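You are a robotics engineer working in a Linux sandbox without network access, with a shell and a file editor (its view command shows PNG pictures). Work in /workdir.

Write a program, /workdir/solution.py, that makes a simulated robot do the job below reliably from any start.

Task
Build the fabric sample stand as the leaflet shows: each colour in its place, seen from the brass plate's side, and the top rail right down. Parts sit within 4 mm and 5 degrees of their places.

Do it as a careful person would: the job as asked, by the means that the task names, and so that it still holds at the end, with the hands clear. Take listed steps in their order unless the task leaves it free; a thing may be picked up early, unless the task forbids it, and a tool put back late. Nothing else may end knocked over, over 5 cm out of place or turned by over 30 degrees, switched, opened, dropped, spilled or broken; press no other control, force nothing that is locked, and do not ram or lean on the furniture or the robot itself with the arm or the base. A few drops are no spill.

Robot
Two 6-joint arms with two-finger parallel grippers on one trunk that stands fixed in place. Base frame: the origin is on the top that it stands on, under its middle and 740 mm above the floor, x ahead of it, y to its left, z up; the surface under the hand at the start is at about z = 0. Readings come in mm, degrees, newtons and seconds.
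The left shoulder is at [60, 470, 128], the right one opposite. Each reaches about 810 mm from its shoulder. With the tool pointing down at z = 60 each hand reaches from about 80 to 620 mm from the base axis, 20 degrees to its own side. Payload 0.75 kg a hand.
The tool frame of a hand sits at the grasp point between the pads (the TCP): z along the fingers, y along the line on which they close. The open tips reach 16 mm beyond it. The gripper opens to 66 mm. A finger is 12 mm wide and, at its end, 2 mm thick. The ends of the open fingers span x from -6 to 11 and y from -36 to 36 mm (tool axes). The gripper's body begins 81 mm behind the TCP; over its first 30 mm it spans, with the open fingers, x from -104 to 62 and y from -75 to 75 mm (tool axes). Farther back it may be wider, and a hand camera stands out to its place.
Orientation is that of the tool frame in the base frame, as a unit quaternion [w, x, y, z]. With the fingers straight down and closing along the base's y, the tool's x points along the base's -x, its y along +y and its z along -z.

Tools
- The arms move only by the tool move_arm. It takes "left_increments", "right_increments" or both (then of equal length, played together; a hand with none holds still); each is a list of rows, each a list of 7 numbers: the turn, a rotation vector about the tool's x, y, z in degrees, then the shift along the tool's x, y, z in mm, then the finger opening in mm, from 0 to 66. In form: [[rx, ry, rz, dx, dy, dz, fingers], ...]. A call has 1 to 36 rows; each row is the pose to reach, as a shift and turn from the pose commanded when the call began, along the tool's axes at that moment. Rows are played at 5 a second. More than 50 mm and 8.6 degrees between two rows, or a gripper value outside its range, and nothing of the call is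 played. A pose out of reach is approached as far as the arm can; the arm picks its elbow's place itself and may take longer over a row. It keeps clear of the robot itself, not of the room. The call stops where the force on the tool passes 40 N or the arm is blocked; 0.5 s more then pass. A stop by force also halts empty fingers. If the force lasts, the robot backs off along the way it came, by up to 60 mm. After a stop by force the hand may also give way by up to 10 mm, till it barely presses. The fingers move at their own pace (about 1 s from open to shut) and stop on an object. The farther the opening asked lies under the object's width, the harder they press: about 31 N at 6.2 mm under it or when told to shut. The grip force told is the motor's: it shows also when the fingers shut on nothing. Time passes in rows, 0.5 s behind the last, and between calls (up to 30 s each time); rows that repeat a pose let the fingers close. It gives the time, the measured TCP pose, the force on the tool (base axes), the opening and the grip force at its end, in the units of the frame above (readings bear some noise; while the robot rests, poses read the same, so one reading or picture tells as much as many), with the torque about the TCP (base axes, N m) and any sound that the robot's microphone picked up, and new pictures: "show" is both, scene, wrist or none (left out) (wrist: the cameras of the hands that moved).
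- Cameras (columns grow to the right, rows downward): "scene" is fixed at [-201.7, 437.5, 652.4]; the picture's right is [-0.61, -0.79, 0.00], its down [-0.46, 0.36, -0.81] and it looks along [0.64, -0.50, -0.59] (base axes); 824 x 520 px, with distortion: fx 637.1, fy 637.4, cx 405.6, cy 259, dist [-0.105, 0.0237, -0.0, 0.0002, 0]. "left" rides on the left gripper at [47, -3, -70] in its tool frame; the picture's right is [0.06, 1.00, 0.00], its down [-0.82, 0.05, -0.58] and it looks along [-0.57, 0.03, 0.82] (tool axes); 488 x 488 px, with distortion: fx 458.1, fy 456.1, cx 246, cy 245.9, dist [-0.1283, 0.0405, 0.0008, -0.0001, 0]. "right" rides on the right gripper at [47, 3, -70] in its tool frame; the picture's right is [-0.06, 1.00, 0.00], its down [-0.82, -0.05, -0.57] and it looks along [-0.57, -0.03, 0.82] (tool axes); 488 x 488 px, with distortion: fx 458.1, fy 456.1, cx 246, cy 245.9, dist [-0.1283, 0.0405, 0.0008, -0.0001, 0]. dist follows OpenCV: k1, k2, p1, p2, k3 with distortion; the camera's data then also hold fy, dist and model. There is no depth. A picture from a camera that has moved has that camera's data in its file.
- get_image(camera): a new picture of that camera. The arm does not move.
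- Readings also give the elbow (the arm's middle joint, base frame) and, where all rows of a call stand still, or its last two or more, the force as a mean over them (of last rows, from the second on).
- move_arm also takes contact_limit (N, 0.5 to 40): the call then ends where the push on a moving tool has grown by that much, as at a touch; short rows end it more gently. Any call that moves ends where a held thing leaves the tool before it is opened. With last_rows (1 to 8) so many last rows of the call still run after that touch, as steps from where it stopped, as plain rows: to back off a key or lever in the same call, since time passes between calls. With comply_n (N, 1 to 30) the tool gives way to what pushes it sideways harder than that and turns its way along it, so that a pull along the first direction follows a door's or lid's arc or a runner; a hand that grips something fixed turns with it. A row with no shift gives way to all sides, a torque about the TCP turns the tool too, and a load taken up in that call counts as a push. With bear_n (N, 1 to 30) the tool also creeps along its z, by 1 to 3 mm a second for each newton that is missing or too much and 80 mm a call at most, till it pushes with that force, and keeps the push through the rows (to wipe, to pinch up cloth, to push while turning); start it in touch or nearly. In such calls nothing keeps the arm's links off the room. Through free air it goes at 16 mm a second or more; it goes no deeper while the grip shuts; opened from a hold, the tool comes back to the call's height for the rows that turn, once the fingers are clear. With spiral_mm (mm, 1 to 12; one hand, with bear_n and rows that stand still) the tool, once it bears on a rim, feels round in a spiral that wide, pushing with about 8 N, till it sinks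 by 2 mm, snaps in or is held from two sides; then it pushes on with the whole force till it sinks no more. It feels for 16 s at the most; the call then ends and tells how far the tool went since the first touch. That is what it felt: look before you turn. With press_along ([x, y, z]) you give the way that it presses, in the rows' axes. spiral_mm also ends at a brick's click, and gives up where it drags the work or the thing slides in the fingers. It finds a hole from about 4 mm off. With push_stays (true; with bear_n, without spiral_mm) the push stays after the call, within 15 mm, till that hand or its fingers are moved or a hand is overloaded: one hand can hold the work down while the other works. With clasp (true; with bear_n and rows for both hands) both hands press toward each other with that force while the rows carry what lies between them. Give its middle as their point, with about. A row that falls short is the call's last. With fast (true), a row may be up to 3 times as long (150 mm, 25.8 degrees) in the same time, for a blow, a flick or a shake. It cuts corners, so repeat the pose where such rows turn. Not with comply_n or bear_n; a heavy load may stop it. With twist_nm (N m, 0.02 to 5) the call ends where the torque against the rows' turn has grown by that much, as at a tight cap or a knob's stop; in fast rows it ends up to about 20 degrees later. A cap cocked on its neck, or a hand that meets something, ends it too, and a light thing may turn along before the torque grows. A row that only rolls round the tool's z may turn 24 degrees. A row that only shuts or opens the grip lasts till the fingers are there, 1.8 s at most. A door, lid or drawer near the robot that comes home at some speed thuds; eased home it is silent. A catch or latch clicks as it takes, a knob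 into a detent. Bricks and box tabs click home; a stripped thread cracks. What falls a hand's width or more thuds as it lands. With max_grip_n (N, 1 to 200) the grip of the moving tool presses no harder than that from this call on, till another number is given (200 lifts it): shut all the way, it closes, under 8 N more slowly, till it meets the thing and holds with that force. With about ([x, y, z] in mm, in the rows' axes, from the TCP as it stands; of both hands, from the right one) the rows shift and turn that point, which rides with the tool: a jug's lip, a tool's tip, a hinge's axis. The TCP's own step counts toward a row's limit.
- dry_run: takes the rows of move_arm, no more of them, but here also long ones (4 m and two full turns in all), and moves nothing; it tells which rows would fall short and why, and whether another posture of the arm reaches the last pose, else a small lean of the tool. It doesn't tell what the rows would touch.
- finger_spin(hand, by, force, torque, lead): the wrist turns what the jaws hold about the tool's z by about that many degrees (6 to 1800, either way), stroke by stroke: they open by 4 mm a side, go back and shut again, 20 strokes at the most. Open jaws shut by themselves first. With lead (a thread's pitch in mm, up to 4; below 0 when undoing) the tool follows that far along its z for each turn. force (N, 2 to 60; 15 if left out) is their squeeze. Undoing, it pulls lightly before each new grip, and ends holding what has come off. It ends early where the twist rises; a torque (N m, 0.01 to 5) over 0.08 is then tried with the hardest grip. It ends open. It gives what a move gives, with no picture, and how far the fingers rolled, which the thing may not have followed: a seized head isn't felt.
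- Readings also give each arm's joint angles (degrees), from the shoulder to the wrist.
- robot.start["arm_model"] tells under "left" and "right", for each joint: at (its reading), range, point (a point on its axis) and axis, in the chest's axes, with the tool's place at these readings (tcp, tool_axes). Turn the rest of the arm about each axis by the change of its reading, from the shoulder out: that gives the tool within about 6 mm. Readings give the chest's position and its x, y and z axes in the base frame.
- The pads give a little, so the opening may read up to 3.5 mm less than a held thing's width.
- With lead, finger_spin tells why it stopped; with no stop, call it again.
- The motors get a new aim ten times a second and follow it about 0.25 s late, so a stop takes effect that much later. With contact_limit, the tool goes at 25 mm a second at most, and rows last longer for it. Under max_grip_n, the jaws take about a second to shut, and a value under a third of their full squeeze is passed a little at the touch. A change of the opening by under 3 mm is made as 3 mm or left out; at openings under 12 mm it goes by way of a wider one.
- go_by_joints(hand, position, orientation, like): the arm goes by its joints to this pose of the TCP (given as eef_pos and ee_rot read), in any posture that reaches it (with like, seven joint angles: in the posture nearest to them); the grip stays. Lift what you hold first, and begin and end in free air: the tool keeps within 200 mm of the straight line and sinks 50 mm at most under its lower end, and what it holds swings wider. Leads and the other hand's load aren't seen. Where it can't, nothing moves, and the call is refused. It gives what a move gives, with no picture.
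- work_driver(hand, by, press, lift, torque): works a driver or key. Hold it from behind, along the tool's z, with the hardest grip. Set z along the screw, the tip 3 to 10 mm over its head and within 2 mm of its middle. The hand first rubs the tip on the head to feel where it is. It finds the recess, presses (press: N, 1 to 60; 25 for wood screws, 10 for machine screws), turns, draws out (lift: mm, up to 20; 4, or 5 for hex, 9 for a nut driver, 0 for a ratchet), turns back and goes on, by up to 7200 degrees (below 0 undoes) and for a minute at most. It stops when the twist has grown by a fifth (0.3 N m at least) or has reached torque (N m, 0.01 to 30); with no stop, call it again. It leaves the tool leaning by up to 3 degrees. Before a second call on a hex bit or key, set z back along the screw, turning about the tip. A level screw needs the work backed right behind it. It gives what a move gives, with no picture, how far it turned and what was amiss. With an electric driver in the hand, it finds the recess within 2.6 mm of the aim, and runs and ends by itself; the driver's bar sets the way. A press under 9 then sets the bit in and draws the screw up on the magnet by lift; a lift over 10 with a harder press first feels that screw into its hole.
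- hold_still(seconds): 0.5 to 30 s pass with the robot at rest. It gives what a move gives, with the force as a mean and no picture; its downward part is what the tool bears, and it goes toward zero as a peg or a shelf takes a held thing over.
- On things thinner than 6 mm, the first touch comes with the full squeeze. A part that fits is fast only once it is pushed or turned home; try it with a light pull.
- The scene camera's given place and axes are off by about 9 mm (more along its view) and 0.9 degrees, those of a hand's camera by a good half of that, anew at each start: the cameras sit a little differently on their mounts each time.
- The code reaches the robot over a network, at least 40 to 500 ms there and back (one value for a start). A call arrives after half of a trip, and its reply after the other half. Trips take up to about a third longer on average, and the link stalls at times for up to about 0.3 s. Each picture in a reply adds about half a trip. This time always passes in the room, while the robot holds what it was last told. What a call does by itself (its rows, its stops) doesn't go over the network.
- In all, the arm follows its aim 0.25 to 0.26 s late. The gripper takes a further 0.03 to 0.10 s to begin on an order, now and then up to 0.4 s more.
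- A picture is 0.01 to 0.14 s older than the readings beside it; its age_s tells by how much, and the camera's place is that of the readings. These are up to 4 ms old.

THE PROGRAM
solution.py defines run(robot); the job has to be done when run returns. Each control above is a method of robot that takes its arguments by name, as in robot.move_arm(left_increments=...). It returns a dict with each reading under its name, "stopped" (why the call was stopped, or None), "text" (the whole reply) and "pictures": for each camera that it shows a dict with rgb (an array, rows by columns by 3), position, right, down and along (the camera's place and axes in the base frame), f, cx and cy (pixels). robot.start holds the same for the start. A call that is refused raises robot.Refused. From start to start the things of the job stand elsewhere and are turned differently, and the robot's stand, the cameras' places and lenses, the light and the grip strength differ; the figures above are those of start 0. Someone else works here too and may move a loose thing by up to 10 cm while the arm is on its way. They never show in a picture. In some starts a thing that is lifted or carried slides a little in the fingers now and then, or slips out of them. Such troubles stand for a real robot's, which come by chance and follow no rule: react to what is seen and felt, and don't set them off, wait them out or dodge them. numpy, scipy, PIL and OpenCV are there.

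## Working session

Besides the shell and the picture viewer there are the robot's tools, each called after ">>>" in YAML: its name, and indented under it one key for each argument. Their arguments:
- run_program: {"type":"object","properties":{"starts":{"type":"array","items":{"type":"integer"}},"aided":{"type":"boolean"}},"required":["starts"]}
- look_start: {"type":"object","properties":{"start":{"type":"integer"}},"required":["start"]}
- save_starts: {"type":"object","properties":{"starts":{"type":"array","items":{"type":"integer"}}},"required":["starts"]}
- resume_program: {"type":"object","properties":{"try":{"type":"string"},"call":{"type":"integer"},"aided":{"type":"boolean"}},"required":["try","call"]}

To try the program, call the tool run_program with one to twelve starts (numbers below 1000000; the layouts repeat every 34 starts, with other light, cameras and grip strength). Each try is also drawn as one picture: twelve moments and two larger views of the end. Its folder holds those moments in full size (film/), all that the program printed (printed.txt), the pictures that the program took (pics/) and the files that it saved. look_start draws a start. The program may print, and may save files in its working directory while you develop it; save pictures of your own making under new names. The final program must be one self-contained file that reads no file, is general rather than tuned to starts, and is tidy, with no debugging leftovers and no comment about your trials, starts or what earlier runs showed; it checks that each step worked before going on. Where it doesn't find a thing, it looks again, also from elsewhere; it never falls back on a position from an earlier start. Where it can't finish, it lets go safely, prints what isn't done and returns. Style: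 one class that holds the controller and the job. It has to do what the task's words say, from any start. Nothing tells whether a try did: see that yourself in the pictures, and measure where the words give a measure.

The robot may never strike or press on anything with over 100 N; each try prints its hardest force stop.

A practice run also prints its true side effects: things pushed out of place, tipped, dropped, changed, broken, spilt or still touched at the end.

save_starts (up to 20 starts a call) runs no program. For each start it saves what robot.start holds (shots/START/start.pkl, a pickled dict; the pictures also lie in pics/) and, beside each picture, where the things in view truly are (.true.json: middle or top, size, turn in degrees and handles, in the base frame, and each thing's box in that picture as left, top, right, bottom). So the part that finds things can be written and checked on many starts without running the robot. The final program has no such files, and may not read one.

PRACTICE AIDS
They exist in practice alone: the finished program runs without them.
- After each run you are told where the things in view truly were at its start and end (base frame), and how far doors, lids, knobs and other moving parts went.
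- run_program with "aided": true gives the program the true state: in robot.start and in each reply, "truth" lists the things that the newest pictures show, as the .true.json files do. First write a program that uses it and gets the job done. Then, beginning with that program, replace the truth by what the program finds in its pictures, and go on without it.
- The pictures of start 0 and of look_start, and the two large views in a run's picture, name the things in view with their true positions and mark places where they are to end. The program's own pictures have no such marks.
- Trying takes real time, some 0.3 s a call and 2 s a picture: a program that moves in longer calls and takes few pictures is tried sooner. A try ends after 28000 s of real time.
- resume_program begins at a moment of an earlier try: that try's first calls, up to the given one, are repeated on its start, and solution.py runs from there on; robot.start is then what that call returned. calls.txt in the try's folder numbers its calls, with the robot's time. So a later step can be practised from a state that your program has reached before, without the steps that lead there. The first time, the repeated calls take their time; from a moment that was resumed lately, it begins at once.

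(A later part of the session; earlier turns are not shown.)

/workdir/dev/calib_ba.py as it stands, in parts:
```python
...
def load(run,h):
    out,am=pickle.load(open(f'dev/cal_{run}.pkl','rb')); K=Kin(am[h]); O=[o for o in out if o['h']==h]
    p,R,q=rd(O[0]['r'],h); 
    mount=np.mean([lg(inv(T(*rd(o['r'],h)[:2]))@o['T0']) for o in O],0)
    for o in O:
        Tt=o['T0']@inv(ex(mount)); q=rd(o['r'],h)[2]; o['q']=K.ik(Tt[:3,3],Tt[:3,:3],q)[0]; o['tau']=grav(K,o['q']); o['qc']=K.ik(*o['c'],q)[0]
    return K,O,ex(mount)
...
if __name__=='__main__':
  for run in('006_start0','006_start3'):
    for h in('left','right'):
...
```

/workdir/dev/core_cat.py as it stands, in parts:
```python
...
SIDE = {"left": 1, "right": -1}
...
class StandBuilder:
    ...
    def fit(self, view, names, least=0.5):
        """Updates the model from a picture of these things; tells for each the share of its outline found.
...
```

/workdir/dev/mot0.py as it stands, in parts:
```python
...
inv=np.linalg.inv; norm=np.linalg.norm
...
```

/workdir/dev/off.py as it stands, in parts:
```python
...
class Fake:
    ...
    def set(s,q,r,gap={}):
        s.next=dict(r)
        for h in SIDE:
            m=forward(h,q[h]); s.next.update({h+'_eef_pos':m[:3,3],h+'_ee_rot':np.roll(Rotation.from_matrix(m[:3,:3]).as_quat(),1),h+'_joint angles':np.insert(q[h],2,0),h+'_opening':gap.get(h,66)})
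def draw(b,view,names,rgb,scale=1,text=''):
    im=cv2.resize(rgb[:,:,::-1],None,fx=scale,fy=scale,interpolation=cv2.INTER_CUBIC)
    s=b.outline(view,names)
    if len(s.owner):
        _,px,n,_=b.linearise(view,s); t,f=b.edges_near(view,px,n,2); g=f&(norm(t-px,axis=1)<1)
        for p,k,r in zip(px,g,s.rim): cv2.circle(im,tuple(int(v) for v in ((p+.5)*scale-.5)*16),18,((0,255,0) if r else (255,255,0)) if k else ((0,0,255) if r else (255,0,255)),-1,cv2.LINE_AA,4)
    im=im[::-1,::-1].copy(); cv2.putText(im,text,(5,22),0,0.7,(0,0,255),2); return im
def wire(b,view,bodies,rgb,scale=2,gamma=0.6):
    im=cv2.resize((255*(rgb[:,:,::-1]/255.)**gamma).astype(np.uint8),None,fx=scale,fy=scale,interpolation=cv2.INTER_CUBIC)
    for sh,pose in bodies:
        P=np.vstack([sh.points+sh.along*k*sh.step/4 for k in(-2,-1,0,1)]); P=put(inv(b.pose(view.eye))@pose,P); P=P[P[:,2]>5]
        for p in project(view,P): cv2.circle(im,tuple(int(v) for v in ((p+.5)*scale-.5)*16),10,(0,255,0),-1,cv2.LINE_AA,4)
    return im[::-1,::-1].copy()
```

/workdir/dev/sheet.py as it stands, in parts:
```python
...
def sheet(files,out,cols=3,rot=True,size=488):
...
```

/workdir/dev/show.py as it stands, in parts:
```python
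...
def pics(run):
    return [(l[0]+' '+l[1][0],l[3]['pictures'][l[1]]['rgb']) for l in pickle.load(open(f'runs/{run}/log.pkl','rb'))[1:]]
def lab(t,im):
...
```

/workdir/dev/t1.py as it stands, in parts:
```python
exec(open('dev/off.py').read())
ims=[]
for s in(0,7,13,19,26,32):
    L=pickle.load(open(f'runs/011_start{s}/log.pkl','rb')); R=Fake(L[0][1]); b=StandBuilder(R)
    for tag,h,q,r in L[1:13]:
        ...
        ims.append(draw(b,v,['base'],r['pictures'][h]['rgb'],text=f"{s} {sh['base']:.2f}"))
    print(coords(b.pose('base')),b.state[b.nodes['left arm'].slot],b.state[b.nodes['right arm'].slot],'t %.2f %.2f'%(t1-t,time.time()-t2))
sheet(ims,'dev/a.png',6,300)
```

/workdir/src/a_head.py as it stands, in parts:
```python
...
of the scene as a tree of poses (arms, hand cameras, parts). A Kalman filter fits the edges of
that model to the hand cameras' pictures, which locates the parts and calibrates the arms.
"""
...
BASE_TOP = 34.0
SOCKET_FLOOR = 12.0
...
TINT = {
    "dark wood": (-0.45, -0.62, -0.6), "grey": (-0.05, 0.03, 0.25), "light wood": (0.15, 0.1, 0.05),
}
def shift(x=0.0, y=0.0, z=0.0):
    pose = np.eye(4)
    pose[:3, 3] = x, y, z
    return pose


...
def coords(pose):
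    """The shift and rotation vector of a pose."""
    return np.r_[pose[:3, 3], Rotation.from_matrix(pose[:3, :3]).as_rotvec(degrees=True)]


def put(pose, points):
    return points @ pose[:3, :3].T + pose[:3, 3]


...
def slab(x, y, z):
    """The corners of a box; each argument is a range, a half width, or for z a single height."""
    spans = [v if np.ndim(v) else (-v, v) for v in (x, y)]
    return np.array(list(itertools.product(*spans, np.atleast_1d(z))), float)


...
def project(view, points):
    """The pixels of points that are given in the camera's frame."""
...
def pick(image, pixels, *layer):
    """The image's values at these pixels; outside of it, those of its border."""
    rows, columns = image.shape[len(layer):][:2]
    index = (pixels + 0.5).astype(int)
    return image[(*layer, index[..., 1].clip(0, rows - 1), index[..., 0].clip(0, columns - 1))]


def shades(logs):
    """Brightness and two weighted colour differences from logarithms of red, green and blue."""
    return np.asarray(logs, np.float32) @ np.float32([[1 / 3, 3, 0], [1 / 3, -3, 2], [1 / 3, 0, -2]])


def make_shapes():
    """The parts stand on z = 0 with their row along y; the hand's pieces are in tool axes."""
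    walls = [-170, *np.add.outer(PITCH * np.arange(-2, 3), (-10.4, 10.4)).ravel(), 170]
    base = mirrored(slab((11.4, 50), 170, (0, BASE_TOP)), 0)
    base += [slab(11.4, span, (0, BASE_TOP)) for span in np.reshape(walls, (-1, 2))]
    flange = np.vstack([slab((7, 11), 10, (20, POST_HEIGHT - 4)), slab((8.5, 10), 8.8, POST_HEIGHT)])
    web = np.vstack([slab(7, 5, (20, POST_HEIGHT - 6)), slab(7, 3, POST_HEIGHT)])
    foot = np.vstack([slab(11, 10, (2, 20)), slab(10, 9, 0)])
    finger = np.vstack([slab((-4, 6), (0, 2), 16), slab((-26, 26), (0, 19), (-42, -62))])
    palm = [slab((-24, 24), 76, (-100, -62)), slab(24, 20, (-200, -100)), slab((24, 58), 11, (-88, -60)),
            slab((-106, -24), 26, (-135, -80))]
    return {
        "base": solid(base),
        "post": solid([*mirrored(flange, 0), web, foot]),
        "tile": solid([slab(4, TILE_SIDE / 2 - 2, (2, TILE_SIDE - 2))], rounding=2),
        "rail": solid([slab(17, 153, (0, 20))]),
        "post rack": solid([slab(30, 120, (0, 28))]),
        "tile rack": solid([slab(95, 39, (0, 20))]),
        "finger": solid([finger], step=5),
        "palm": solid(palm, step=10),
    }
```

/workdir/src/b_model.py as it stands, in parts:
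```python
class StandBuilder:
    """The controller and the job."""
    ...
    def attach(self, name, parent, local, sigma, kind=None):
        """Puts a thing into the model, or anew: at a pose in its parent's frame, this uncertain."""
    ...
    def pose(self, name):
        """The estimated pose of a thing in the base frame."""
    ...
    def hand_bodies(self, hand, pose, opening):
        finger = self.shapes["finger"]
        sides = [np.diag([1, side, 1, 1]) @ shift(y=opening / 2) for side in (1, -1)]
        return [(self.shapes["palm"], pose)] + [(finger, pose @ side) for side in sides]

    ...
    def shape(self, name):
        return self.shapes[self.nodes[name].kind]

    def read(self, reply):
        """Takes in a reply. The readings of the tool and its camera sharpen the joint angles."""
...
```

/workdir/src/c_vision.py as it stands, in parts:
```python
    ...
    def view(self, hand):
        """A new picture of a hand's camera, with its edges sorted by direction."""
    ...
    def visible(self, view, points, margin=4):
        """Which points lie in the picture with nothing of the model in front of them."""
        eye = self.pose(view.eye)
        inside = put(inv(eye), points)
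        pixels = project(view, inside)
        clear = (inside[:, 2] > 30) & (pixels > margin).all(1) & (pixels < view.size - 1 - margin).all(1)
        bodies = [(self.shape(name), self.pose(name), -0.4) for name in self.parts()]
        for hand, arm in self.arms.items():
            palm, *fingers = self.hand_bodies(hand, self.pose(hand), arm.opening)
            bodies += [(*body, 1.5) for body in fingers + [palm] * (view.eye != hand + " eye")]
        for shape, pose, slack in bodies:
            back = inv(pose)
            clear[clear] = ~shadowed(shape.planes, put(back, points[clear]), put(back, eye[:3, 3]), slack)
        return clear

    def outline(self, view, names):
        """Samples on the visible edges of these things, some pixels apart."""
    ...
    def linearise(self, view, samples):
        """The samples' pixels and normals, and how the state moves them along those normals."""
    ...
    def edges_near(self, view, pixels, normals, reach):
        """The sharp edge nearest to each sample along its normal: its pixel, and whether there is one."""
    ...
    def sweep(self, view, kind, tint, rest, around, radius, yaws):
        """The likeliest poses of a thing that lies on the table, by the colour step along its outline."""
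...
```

View /workdir/dev/a.png

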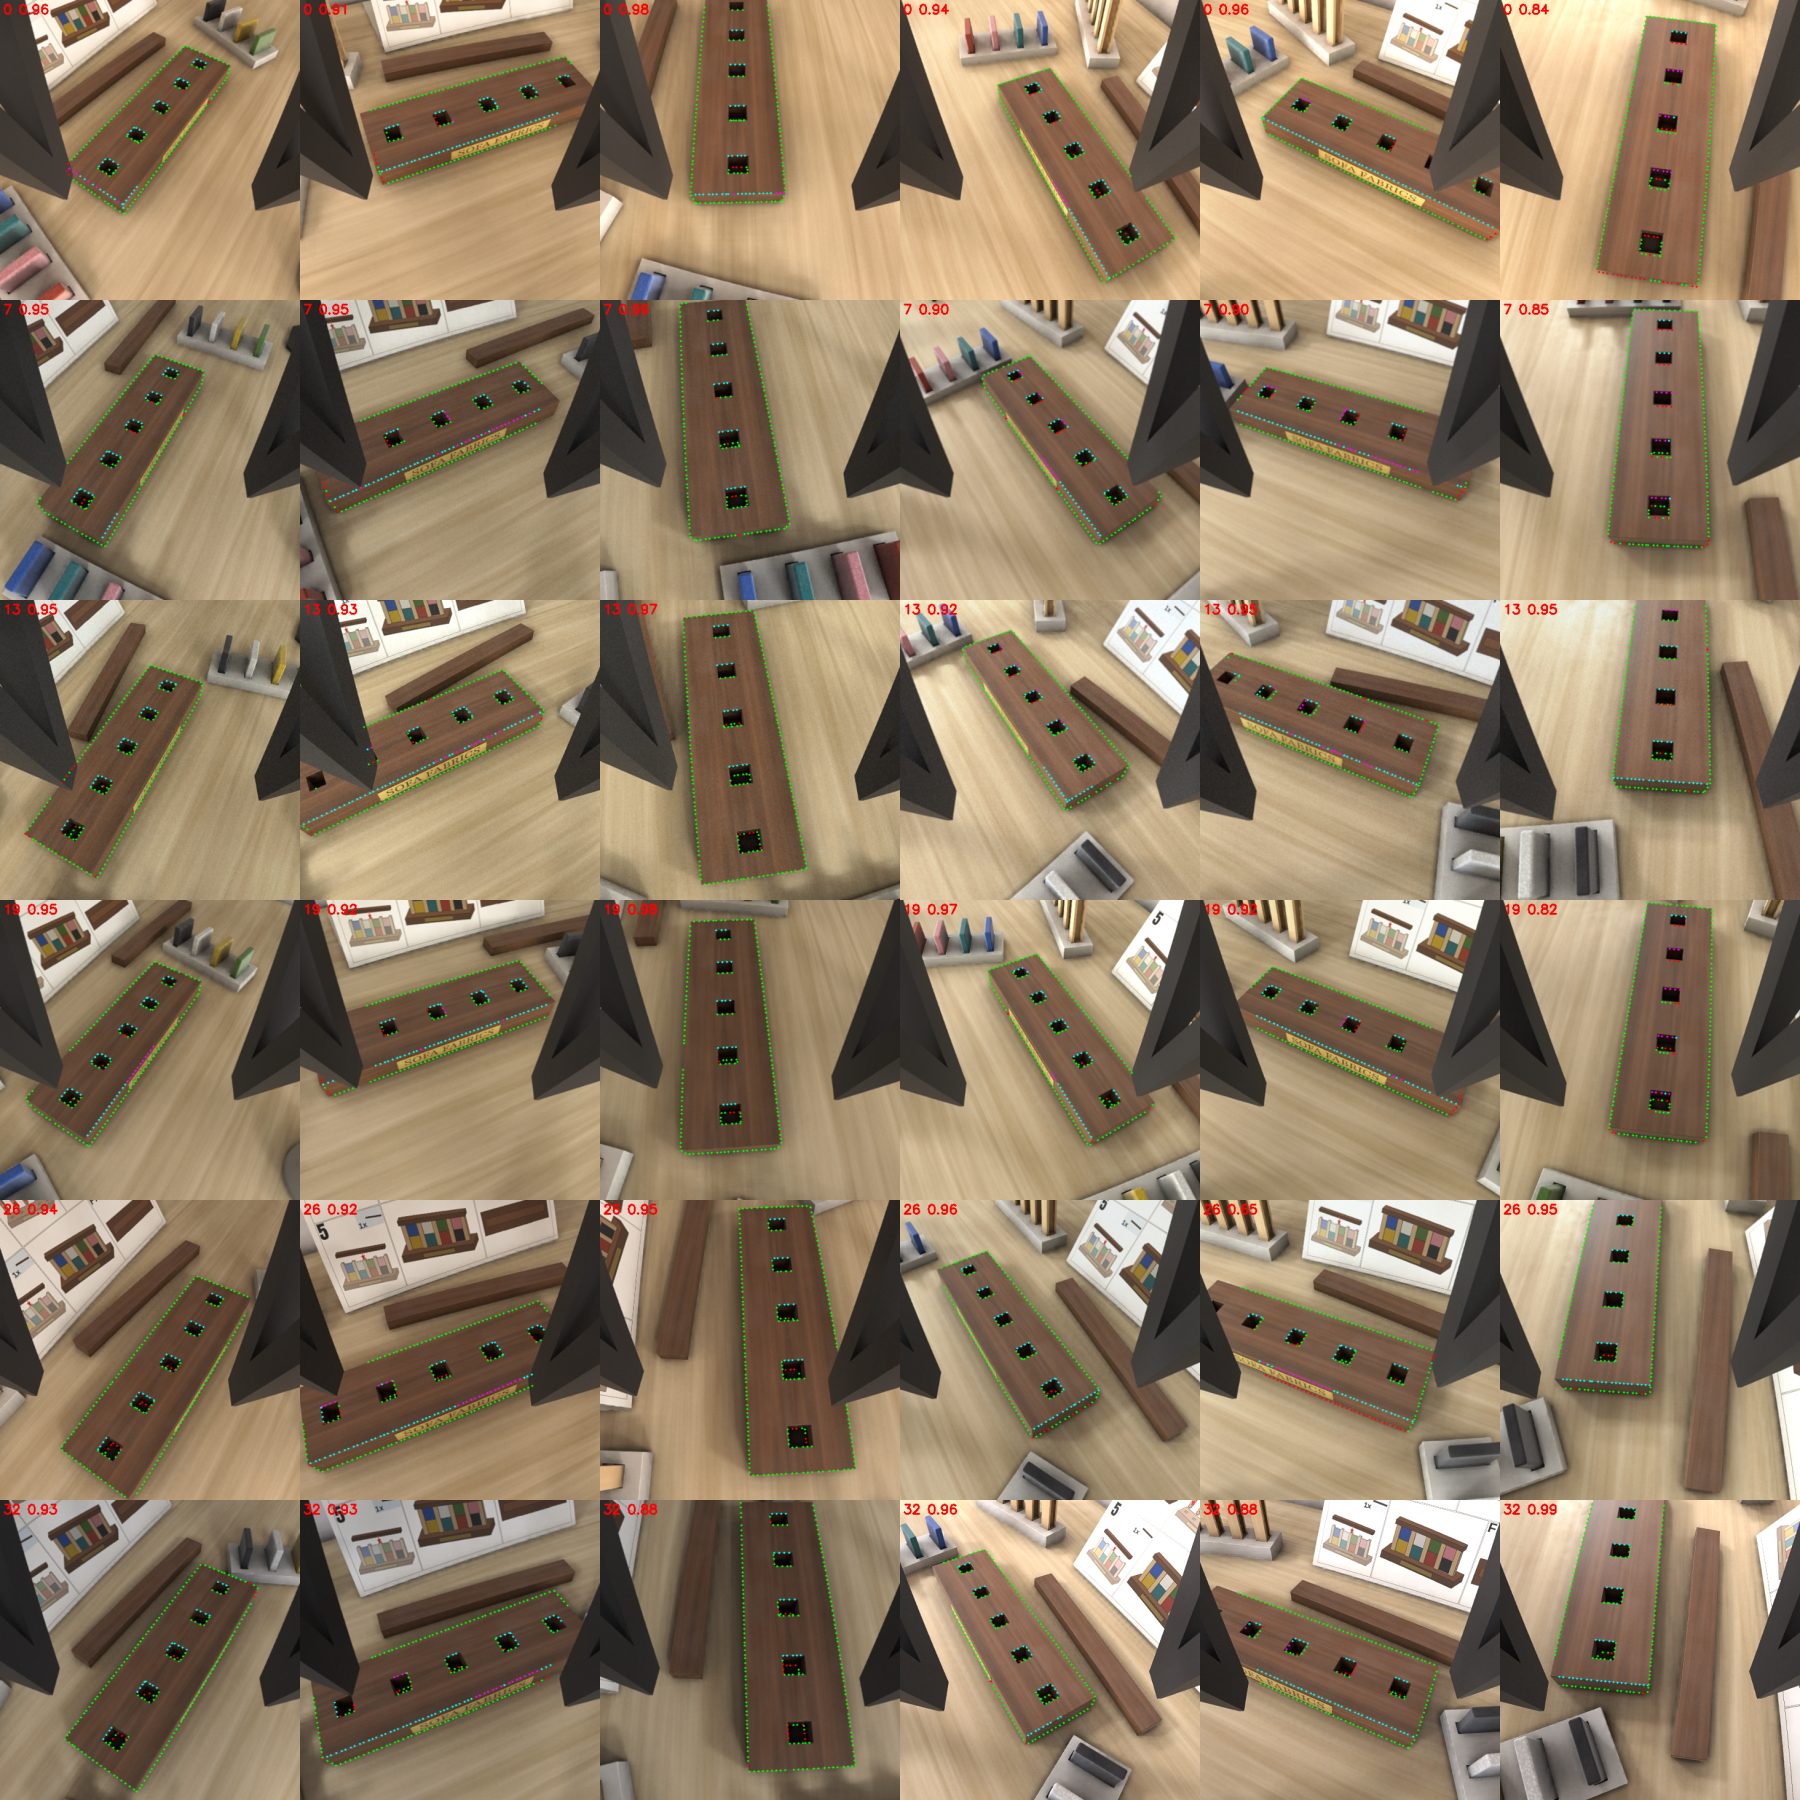

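```bash
cd /workdir; python3 - <<'E'
s=open('src/a_head.py').read()
s=s.replace('''    flange = np''','''    base += [slab(11.4, 170, (0, SOCKET_FLOOR))]
    flange = np''').replace("slab(11.4, span, (0, BASE_TOP))","slab(11.4, span, (SOCKET_FLOOR, BASE_TOP))")
open('src/a_head.py','w').write(s)
E
cat > dev/t2.py <<'E'
exec(open('dev/off.py').read())
class R2(Fake): pass
for run,pos in(('006_start0',(335,-100)),('006_start3',(285,0))):
    L=pickle.load(open(f'runs/{run}/log.pkl','rb')); R=Fake(L[0][1]); b=StandBuilder(R)
    b.attach('base',None,shift(pos[0]+5,pos[1]-5,0),(25,25,0.3,0.05,0.05,5),'base')
    V=[(tag[4:],r) for tag,r,c in L if tag[:4]=='cal_']; order=np.random.default_rng(0).permutation(len(V)); E=[]; rows=[]
    for i in order:
        h,r=V[i]; R.next=r; v=b.view(h); m0=inv(b.pose(v.eye))@b.pose('base'); sh=b.fit(v,['base'])['base']; m1=inv(b.pose(v.eye))@b.pose('base')
        P=np.array([[0,k*68,34] for k in(-1,0,1)],float); d=(put(m1,P)-put(m0,P)); E.append((sh,norm(d[:,:2],axis=1).mean(),abs(d[:,2]).mean()))
        s=b.outline(v,['base']); pts,px,n,_=b.linearise(v,s); t,f=b.edges_near(v,px,n,2); res=((t-px)*n).sum(1)
        for ax in(0,1):
            d=np.eye(3)[ax]; g=((project(v,put(m1,s.local+0.1*d))-px)*n).sum(1)/0.1
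            m=f&(abs(s.along[:,1-ax])>.9)&(abs(g)>0.6)&(s.local[:,2]>33)
            rows+=[(ax,round(l[ax],1) if ax==0 else round(l[ax],1),rr/gg,rim) for l,rr,gg,rim in zip(s.local[m],res[m],g[m],s.rim[m])]
    E=np.array(E); print(run,coords(b.pose('base'))); print(E[:24].T); print('late',E[24:].mean(0),E[24:].max(0),E[:,0].min())
    for n in('left arm','left eye','right arm','right eye'): print(n,b.state[b.nodes[n].slot],np.sqrt(np.diag(b.spread))[b.nodes[n].slot])
    rows=np.array(rows)
    for ax in(0,1): print(ax,[(float(k),[round(float(np.median(rows[(rows[:,0]==ax)&(rows[:,1]==k)&(rows[:,3]==rim),2])),2) if ((rows[:,0]==ax)&(rows[:,1]==k)&(rows[:,3]==rim)).sum()>5 else None for rim in(1,0)]) for k in np.unique(rows[rows[:,0]==ax,1])])
E
python3 dev/t2.py
```

```text
006_start0 [ 338.59 -101.49   -0.83    0.07    0.01    0.18]
[[ 0.99  0.89  0.97  0.96  0.95  0.98  1.    0.72  1.    0.87  0.97  0.78  0.94  0.96  1.    0.96  1.    0.98  0.95  0.93  0.95  0.61  0.83  1.  ]
 [ 8.46  7.55  2.54  2.34 12.34  5.12  7.43  1.58  0.39  0.44  0.35  0.55  0.6   0.15  0.15  0.85  0.29  0.4   0.28  0.38  0.14  0.36  0.34  0.55]
 [ 3.97  4.16  0.15  0.06 15.44  3.56  1.97  0.68  0.4   0.32  0.38  0.11  0.11  0.27  0.35  0.04  0.23  0.03  0.13  0.01  0.14  0.23  0.05  0.38]]
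late [0.93 0.34 0.25] [1.   1.04 0.68] 0.6090225563909775
left arm [-0.98 -0.11 -0.03  2.49 -0.17  2.81] [0.03 0.06 0.06 0.02 0.03 0.49]
left eye [ 5.    2.73 -3.93 -0.06 -0.06 -0.2 ] [0.43 0.17 0.28 0.03 0.28 0.4 ]
right arm [ 0.75  0.72 -0.73 -2.21  0.11 -2.92] [0.04 0.06 0.05 0.02 0.03 0.49]
right eye [  0.02   0.19 -11.82   0.09  -0.28  -0.25] [0.49 0.18 0.27 0.03 0.28 0.4 ]
0 [(-50.0, [0.11, 0.03]), (-11.4, [0.12, -0.25]), (11.4, [-0.63, -0.19]), (50.0, [-0.09, None])]
1 [(-170.0, [-0.28, -0.08]), (-146.4, [-0.1, -0.02]), (-125.6, [-0.76, -0.23]), (-78.4, [0.12, 0.01]), (-57.6, [-0.73, -0.11]), (-10.4, [0.43, 0.05]), (10.4, [-0.49, 0.02]), (57.6, [0.81, 0.11]), (78.4, [-0.24, 0.09]), (125.6, [0.99, 0.15]), (146.4, [-0.03, 0.2]), (170.0, [0.02, 0.16])]
006_start3 [291.8   -2.17  -0.15  -0.    -0.01  -0.45]
[[ 0.99  0.99  0.99  1.    1.    0.97  0.99  1.    0.96  0.9   0.97  1.    0.99  0.92  0.85  0.99  0.99  0.95  0.9   0.99  1.    1.    0.96  0.99]
 [26.44  2.19  1.2   1.29 10.35  2.03  2.32  0.21  0.78  0.76  1.46  0.14  0.1   0.64  0.4   0.73  0.42  0.56  0.5   0.13  0.15  0.55  0.36  0.17]
 [12.39  2.74  0.27  0.53  7.3   1.37  0.5   0.06  0.12  0.2   0.12  0.36  0.28  0.39  0.09  0.21  0.22  0.14  0.44  0.03  0.17  0.39  0.17  0.11]]
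late [0.92 0.41 0.18] [1.   0.8  0.58] 0.6338028169014085
left arm [ 0.1   0.41 -0.6   0.58 -1.86 -5.49] [0.04 0.06 0.05 0.03 0.03 0.49]
left eye [-0.   -1.37 -7.96  0.21 -0.22 -0.04] [0.48 0.18 0.3  0.03 0.28 0.4 ]
right arm [-0.42 -0.27  0.05  0.08 -1.23  1.26] [0.04 0.04 0.04 0.02 0.02 0.49]
right eye [ 1.94  3.04 -1.45  0.37  0.12  0.11] [0.43 0.14 0.22 0.03 0.28 0.4 ]
0 [(-50.0, [0.13, 0.19]), (-11.4, [-0.04, -0.3]), (11.4, [-0.4, -0.17]), (50.0, [-0.08, -0.32])]
1 [(-170.0, [-0.04, -0.03]), (-146.4, [-0.07, -0.21]), (-125.6, [-0.32, -0.1]), (-78.4, [-0.02, -0.13]), (-57.6, [-0.39, -0.03]), (-10.4, [0.21, -0.1]), (10.4, [-0.31, 0.03]), (57.6, [0.35, -0.03]), (78.4, [-0.12, 0.04]), (125.6, [0.42, 0.12]), (146.4, [0.13, -0.0]), (170.0, [0.12, 0.12])]
```

```bash
cd /workdir; cat > dev/t3.py <<'E'
exec(open('dev/off.py').read())
import copy
ims=[]; steps={}
for s in(0,7,13,19,26,32):
    L=pickle.load(open(f'runs/011_start{s}/log.pkl','rb')); R=Fake(L[0][1]); b=StandBuilder(R)
    for tag,h,q,r in L[1:13]:
        if tag[:4]!='base': continue
        R.set(q,r); v=b.view(h)
        if 'base' not in b.nodes:
            c=b.sweep(v,'base','dark wood',np.eye(4),(320,-50),150,range(-30,31,3))
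            b.attach('base',None,c[0][1],(25,25,0.3,0.05,0.05,5),'base')
        b.fit(v,['base'])
    for tag,h,q,r in L[1:13]:
        if tag[:4]=='base': continue
        R.set(q,r); v=b.view(h)
        if tag=='far': kind,tint,at=('post rack','grey',(500,240)) if h=='left' else ('rail','dark wood',(450,-220))
        else: kind,tint,at='tile rack','grey',(260,280*SIDE[h])
        t=time.time(); c=b.sweep(v,kind,tint,np.eye(4),at,180,range(-45,46,3)); out=[]
        for sc,p in c:
            keep=copy.deepcopy((b.nodes,b.state,b.spread))
            b.attach('x',None,p,(5,5,0.5,0.1,0.1,3),kind); names=['x']
            if kind=='post rack':
                for k in range(5): b.attach(f'p{k}','x',shift(0,48*(k-2),8),(0.5,0.5,0.3,0.3,0.3,1),'post'); names.append(f'p{k}')
            if kind=='tile rack':
                for k in range(4): b.attach(f't{k}','x',shift(48*(k-1.5),0,6),(0.5,0.8,0.3,0.3,0.5,1),'tile'); names.append(f't{k}')
            sh=b.fit(v,names,0); out.append((sc,[round(float(x),2) for x in sh.values()],coords(b.pose('x'))[[0,1,5]]))
            if len(out)==1:
                ims.append(draw(b,v,names,r['pictures'][h]['rgb'],text=f"{s} {sc:.2f} {np.mean(list(sh.values())):.2f}"))
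                S=b.shape('x'); P=np.array([[x*(S.high[0]-4),y*(S.high[1]-4),S.high[2]] for x in(-1,1) for y in(-1,-.5,.5,1)]); O=P*[1,1,0]+np.sign(P)*[25,0,0]*(kind!='tile rack')+np.sign(P)*[0,25,0]*(kind=='tile rack')
                P,O=put(b.pose('x'),P),put(b.pose('x'),O); ok=b.visible(v,P+[0,0,1])&b.visible(v,O); B=inv(b.pose(v.eye))
                if ok.any() and sh['x']>.6: steps.setdefault(kind,[]).append(np.median(pick(v.colours,project(v,put(B,P[ok])))-pick(v.colours,project(v,put(B,O[ok]))),0))
            b.nodes,b.state,b.spread=keep
        print(s,tag,h[0],'%.2f'%out[0][0],*out[0][1:],'|',[('%.2f %.2f'%(o[0],np.mean(o[1]))) for o in out[1:]],'%.1fs'%(time.time()-t))
for k,v in steps.items(): print(k,np.mean(v,0),np.std(v,0),np.mean(v,0)@inv(shades(np.eye(3))))
sheet(ims,'dev/a.png',6,300)
E
python3 dev/t3.py
```

```text
0 near l 0.51 [1.0, 0.38, 0.5, 0.0, 0.0] [355.82 191.24 -15.75] | ['0.38 0.21', '0.35 0.30'] 0.9s
0 mid l 0.58 [0.95, 0.25, 0.38, 0.25, 0.38] [354.81 192.49 -15.42] | ['0.33 0.25', '0.33 0.42'] 1.1s
0 far l 0.55 [0.92, 0.45, 0.71, 0.89, 0.91, 0.81] [548.86 162.65 -25.44] | ['0.52 0.78', '0.36 0.61'] 1.2s
0 near r 0.49 [0.97, 0.85, 0.25, 0.5, 0.0] [ 331.88 -410.61  -20.53] | ['0.33 0.22', '0.33 0.09'] 0.9s
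0 mid r 0.53 [1.0, 0.92, 0.12, 0.12, 0.25] [ 327.59 -411.92  -20.69] | ['0.32 0.37', '0.29 0.51'] 1.1s
0 far r 0.42 [1.0] [ 467.07 -142.02   -4.86] | ['0.34 0.74', '0.30 0.47'] 1.1s
7 near l 0.62 [0.98, 0.67, 1.0, 0.25, 0.25] [271.61 187.73   2.56] | ['0.35 0.62', '0.34 0.20'] 1.0s
7 mid l 0.58 [0.94, 0.25, 1.0, 1.0, 0.38] [271.77 188.15   3.42] | ['0.35 0.60', '0.35 0.69'] 1.0s
7 far l 0.47 [0.95, 0.93, 0.69, 0.75, 0.92, 0.0] [493.14 269.59   6.19] | ['0.42 0.51', '0.37 0.57'] 1.1s
7 near r 0.50 [0.75, 0.88, 0.91, 0.5, 0.5] [ 297.5  -361.15    1.68] | ['0.35 0.30', '0.28 0.07'] 0.9s
7 mid r 0.61 [0.69, 0.86, 0.92, 0.5, 0.0] [ 294.94 -365.25    2.38] | ['0.31 0.17', '0.31 0.62'] 0.9s
7 far r 0.48 [0.99] [ 466.32 -327.9     4.38] | ['0.37 0.34', '0.32 0.20'] 0.9s
13 near l 0.62 [1.0, 0.92, 0.96, 0.92, 0.5] [223.78 250.25   6.67] | ['0.39 0.95', '0.35 0.97'] 0.9s
13 mid l 0.66 [1.0, 0.92, 0.92, 0.83, 1.0] [222.46 249.61   6.73] | ['0.35 0.94', '0.34 0.48'] 1.0s
13 far l 0.44 [0.87, 0.95, 0.85, 0.58, 0.0, 0.0] [545.21 317.82 -26.52] | ['0.44 0.71', '0.37 0.39'] 1.1s
13 near r 0.57 [0.94, 0.85, 0.75, 0.92, 0.38] [ 202.92 -269.42   10.75] | ['0.33 0.77', '0.30 0.22'] 1.0s
13 mid r 0.54 [0.93, 0.89, 0.85, 0.87, 0.86] [ 200.42 -270.78   10.76] | ['0.48 0.46', '0.30 0.35'] 0.9s
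13 far r 0.41 [0.97] [ 449.69 -150.     11.54] | ['0.39 0.84', '0.38 0.81'] 1.1s
19 near l 0.60 [1.0, 1.0, 0.38, 0.25, 0.0] [266.95 241.19 -24.07] | ['0.33 0.58', '0.31 0.50'] 1.3s
19 mid l 0.67 [0.99, 0.93, 1.0, 0.25, 0.12] [264.67 243.18 -23.83] | ['0.32 0.64', '0.31 0.66'] 1.5s
19 far l 0.51 [1.0, 0.69, 0.8, 0.98, 0.98, 0.74] [510.31 224.06 -16.88] | ['0.48 0.71', '0.35 0.87'] 1.6s
19 near r 0.39 [0.54, 0.82, 0.09, 0.0, 0.0] [ 283.12 -324.45  -10.4 ] | ['0.39 0.36', '0.38 0.41'] 1.4s
19 mid r 0.65 [0.98, 0.87, 0.93, 0.5, 0.38] [ 312.49 -330.81   -9.69] | ['0.30 0.69', '0.30 0.30'] 1.3s
19 far r 0.39 [1.0] [ 457.49 -366.01   -1.9 ] | ['0.35 0.80', '0.29 0.46'] 1.1s
26 near l 0.62 [1.0, 0.0, 0.38, 0.67, 1.0] [154.98 282.37   2.22] | ['0.37 0.59', '0.33 0.55'] 1.0s
26 mid l 0.48 [1.0, 0.0, 1.0, 0.87, 0.93] [153.91 282.08   2.61] | ['0.39 0.68', '0.33 0.68'] 1.1s
26 far l 0.51 [1.0, 0.89, 0.89, 0.93, 0.93, 0.39] [472.07 268.32  -2.24] | ['0.36 0.56', '0.34 0.84'] 1.4s
26 near r 0.59 [1.0, 0.62, 0.92, 1.0, 0.38] [ 153.4  -260.52   24.58] | ['0.34 0.73', '0.33 0.34'] 1.1s
26 mid r 0.43 [1.0, 0.0, 0.83, 1.0, 1.0] [ 155.01 -258.12   25.  ] | ['0.42 0.45', '0.29 0.20'] 1.1s
26 far r 0.33 [0.45] [ 553.48 -292.84    1.99] | ['0.33 0.46', '0.33 0.39'] 1.2s
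32 near l 0.72 [1.0, 0.83, 0.93, 0.83, 1.0] [194.34 253.1    6.45] | ['0.35 0.82', '0.35 0.92'] 1.1s
32 mid l 0.58 [1.0, 0.25, 1.0, 0.57, 1.0] [193.84 251.56   6.79] | ['0.34 0.82', '0.33 0.83'] 1.6s
32 far l 0.50 [1.0, 0.94, 0.93, 0.91, 0.94, 0.6] [455.96 287.42  14.97] | ['0.44 0.73', '0.39 0.62'] 2.6s
32 near r 0.59 [0.99, 0.92, 0.87, 0.25, 0.38] [ 222.89 -273.05   28.03] | ['0.29 0.68', '0.29 0.30'] 1.8s
32 mid r 0.54 [1.0, 0.25, 0.87, 1.0, 0.25] [ 221.47 -271.99   27.73] | ['0.42 0.49', '0.33 0.36'] 1.1s
32 far r 0.35 [0.46] [ 533.19 -162.98    2.85] | ['0.35 0.49', '0.35 0.47'] 1.1s
tile rack [ 0.17 -0.24 -0.3 ] [0.03 0.04 0.01] [0.07 0.15 0.3 ]
post rack [ 0.15 -0.18 -0.27] [0.03 0.   0.01] [0.06 0.12 0.26]
rail [-0.36  0.24 -0.09] [0.05 0.01 0.01] [-0.32 -0.4  -0.36]
```

View /workdir/dev/a.png

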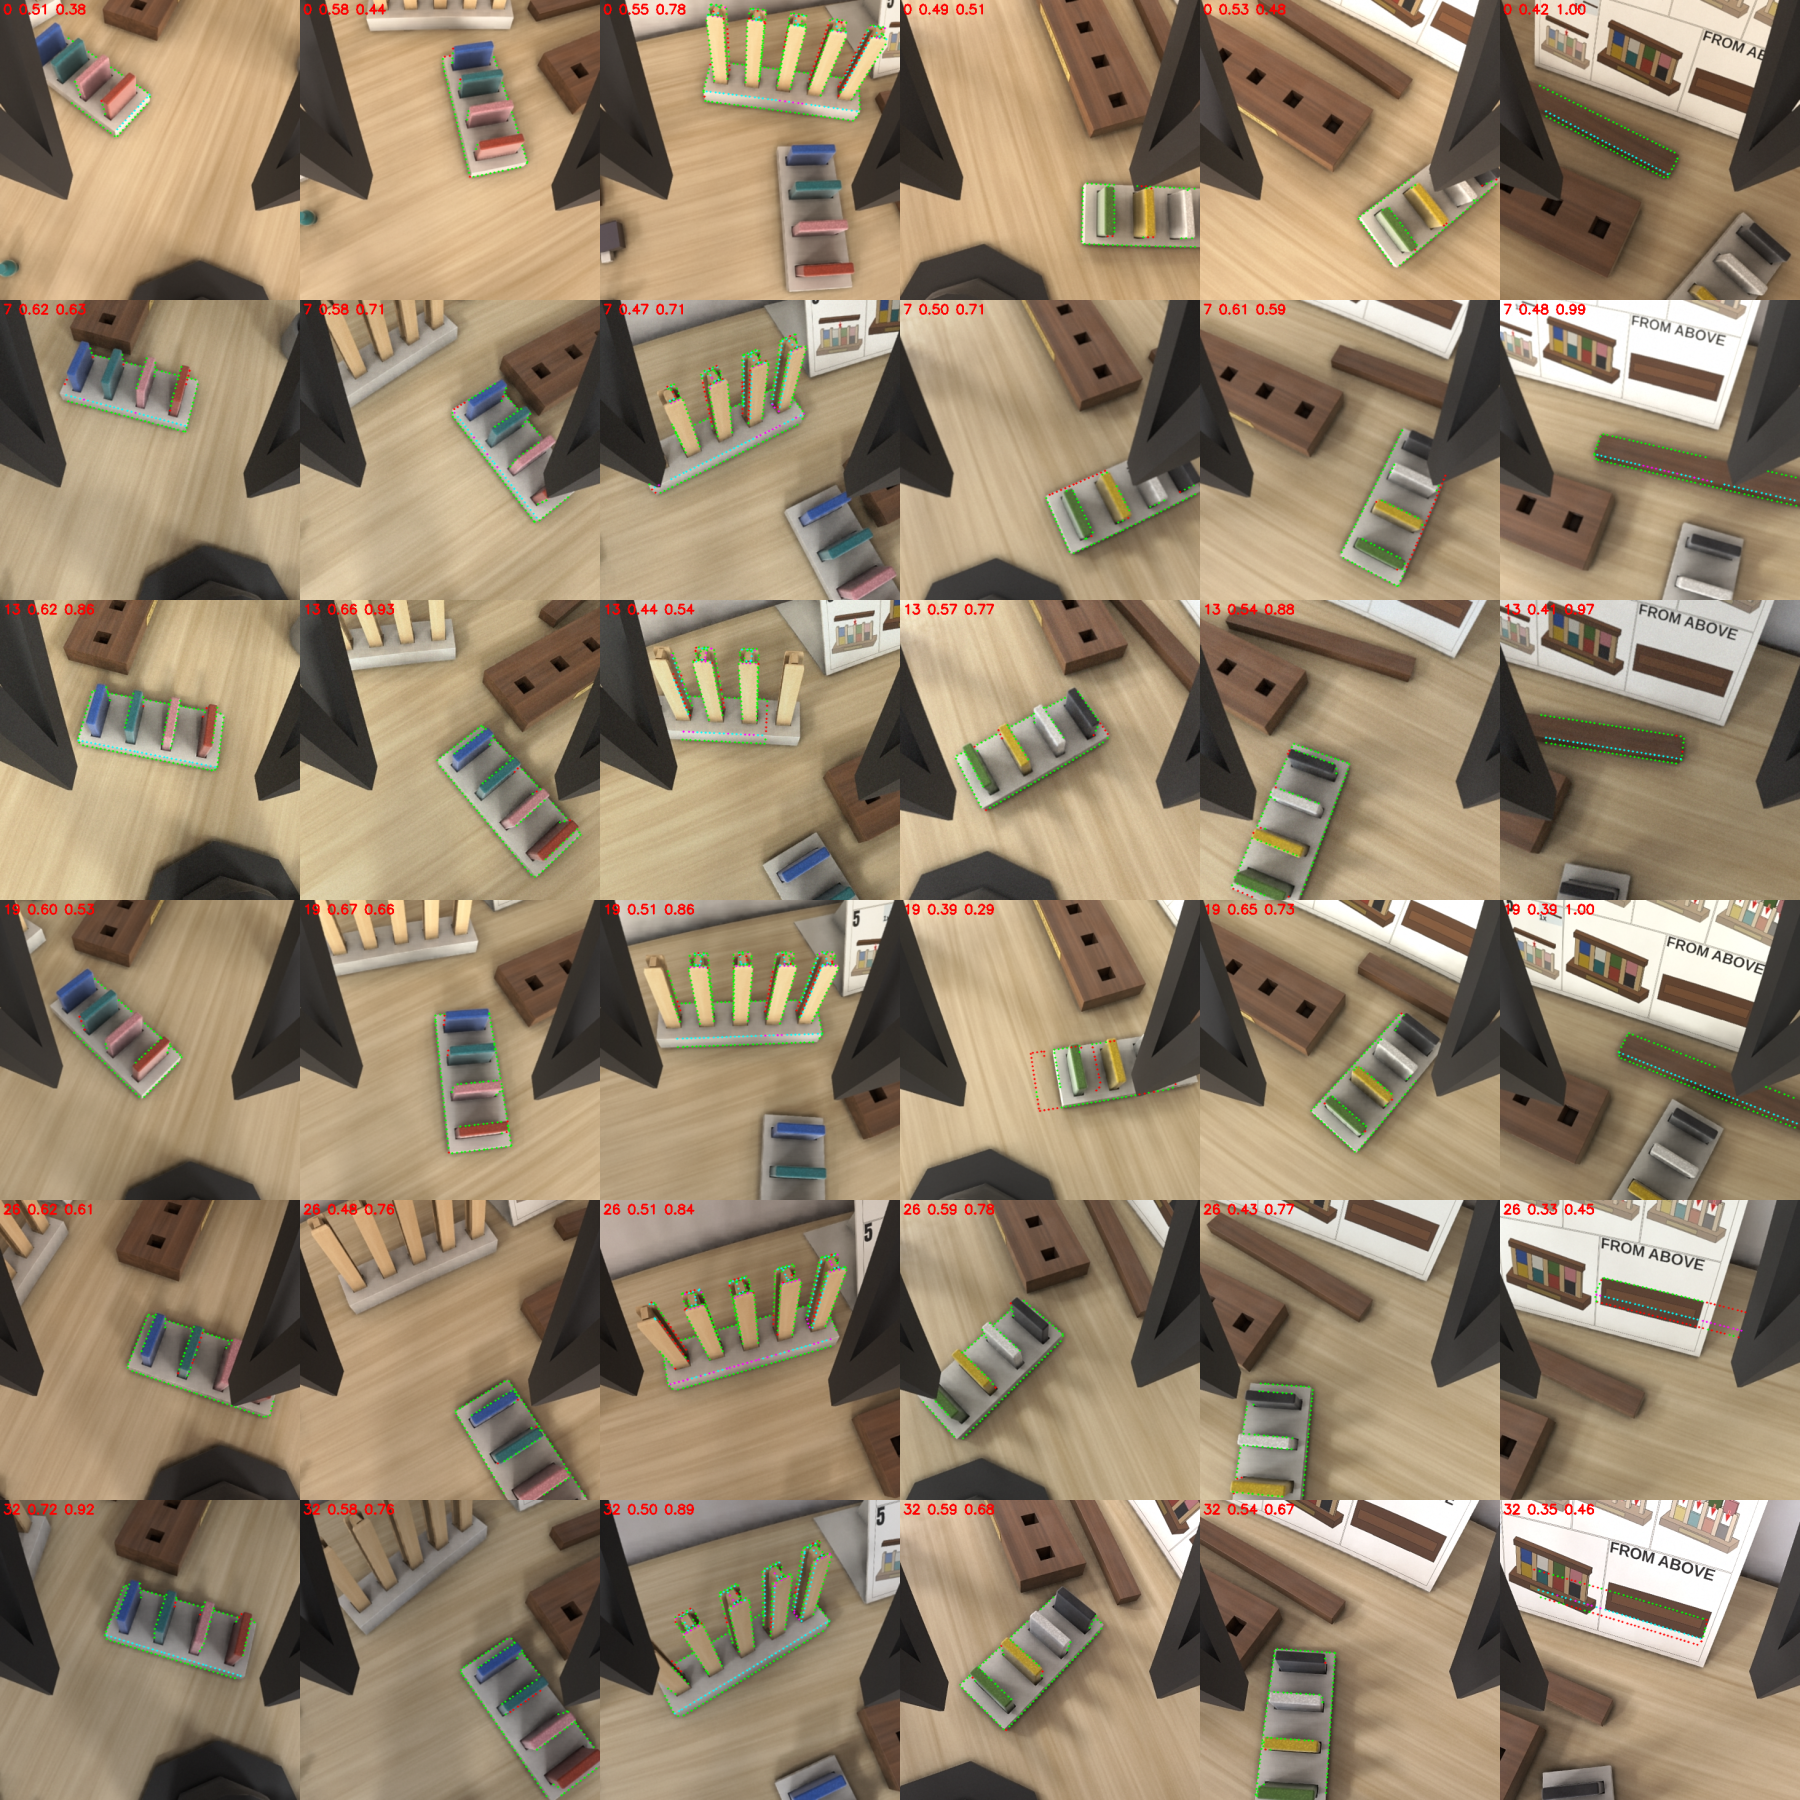

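```bash
cd /workdir; python3 - <<'E'
s=open('src/c_vision.py').read()
s=s.replace("put(back, eye[:3, 3]), slack)","put(back, eye[:3, 3]),\n                                     slack - shape.rounding / 2)")
open('src/c_vision.py','w').write(s)
s=open('src/a_head.py').read()
s=s.replace('"dark wood": (-0.45, -0.62, -0.6), "grey": (-0.05, 0.03, 0.25)','"dark wood": (-0.33, -0.43, -0.39), "grey": (0.07, 0.14, 0.29)')
open('src/a_head.py','w').write(s)
E
cat > dev/t4.py <<'E'
exec(open('dev/off.py').read())
L=pickle.load(open(f'runs/006_start0/log.pkl','rb')); R=Fake(L[0][1]); b=StandBuilder(R)
b.attach('base',None,shift(335,-100,0),(1,1,0.3,0.05,0.05,.2),'base')
V=[(tag[4:],r) for tag,r,c in L if tag[:4]=='cal_']
for i in np.random.default_rng(0).permutation(len(V))[:40]:
    h,r=V[i]; R.next=r; b.fit(b.view(h),['base'])
L=pickle.load(open(f'runs/011_start0/log.pkl','rb')); ims=[]
for i,g in((13,66),(14,66),(15,66),(16,66),(17,20),(1,66)):
    tag,h,q,r=L[i]; R.set(q,r,{'left':g}); v=b.view(h); B=b.hand_bodies('left',b.pose('left'),g)
    im=wire(b,v,B[h=='left':],r['pictures'][h]['rgb'],3); ims.append(im[210:1050,390:1230] if h=='right' else im)
sheet(ims,'dev/a.png',3,600)
E
python3 dev/t4.py
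```

```text
(no output)
```

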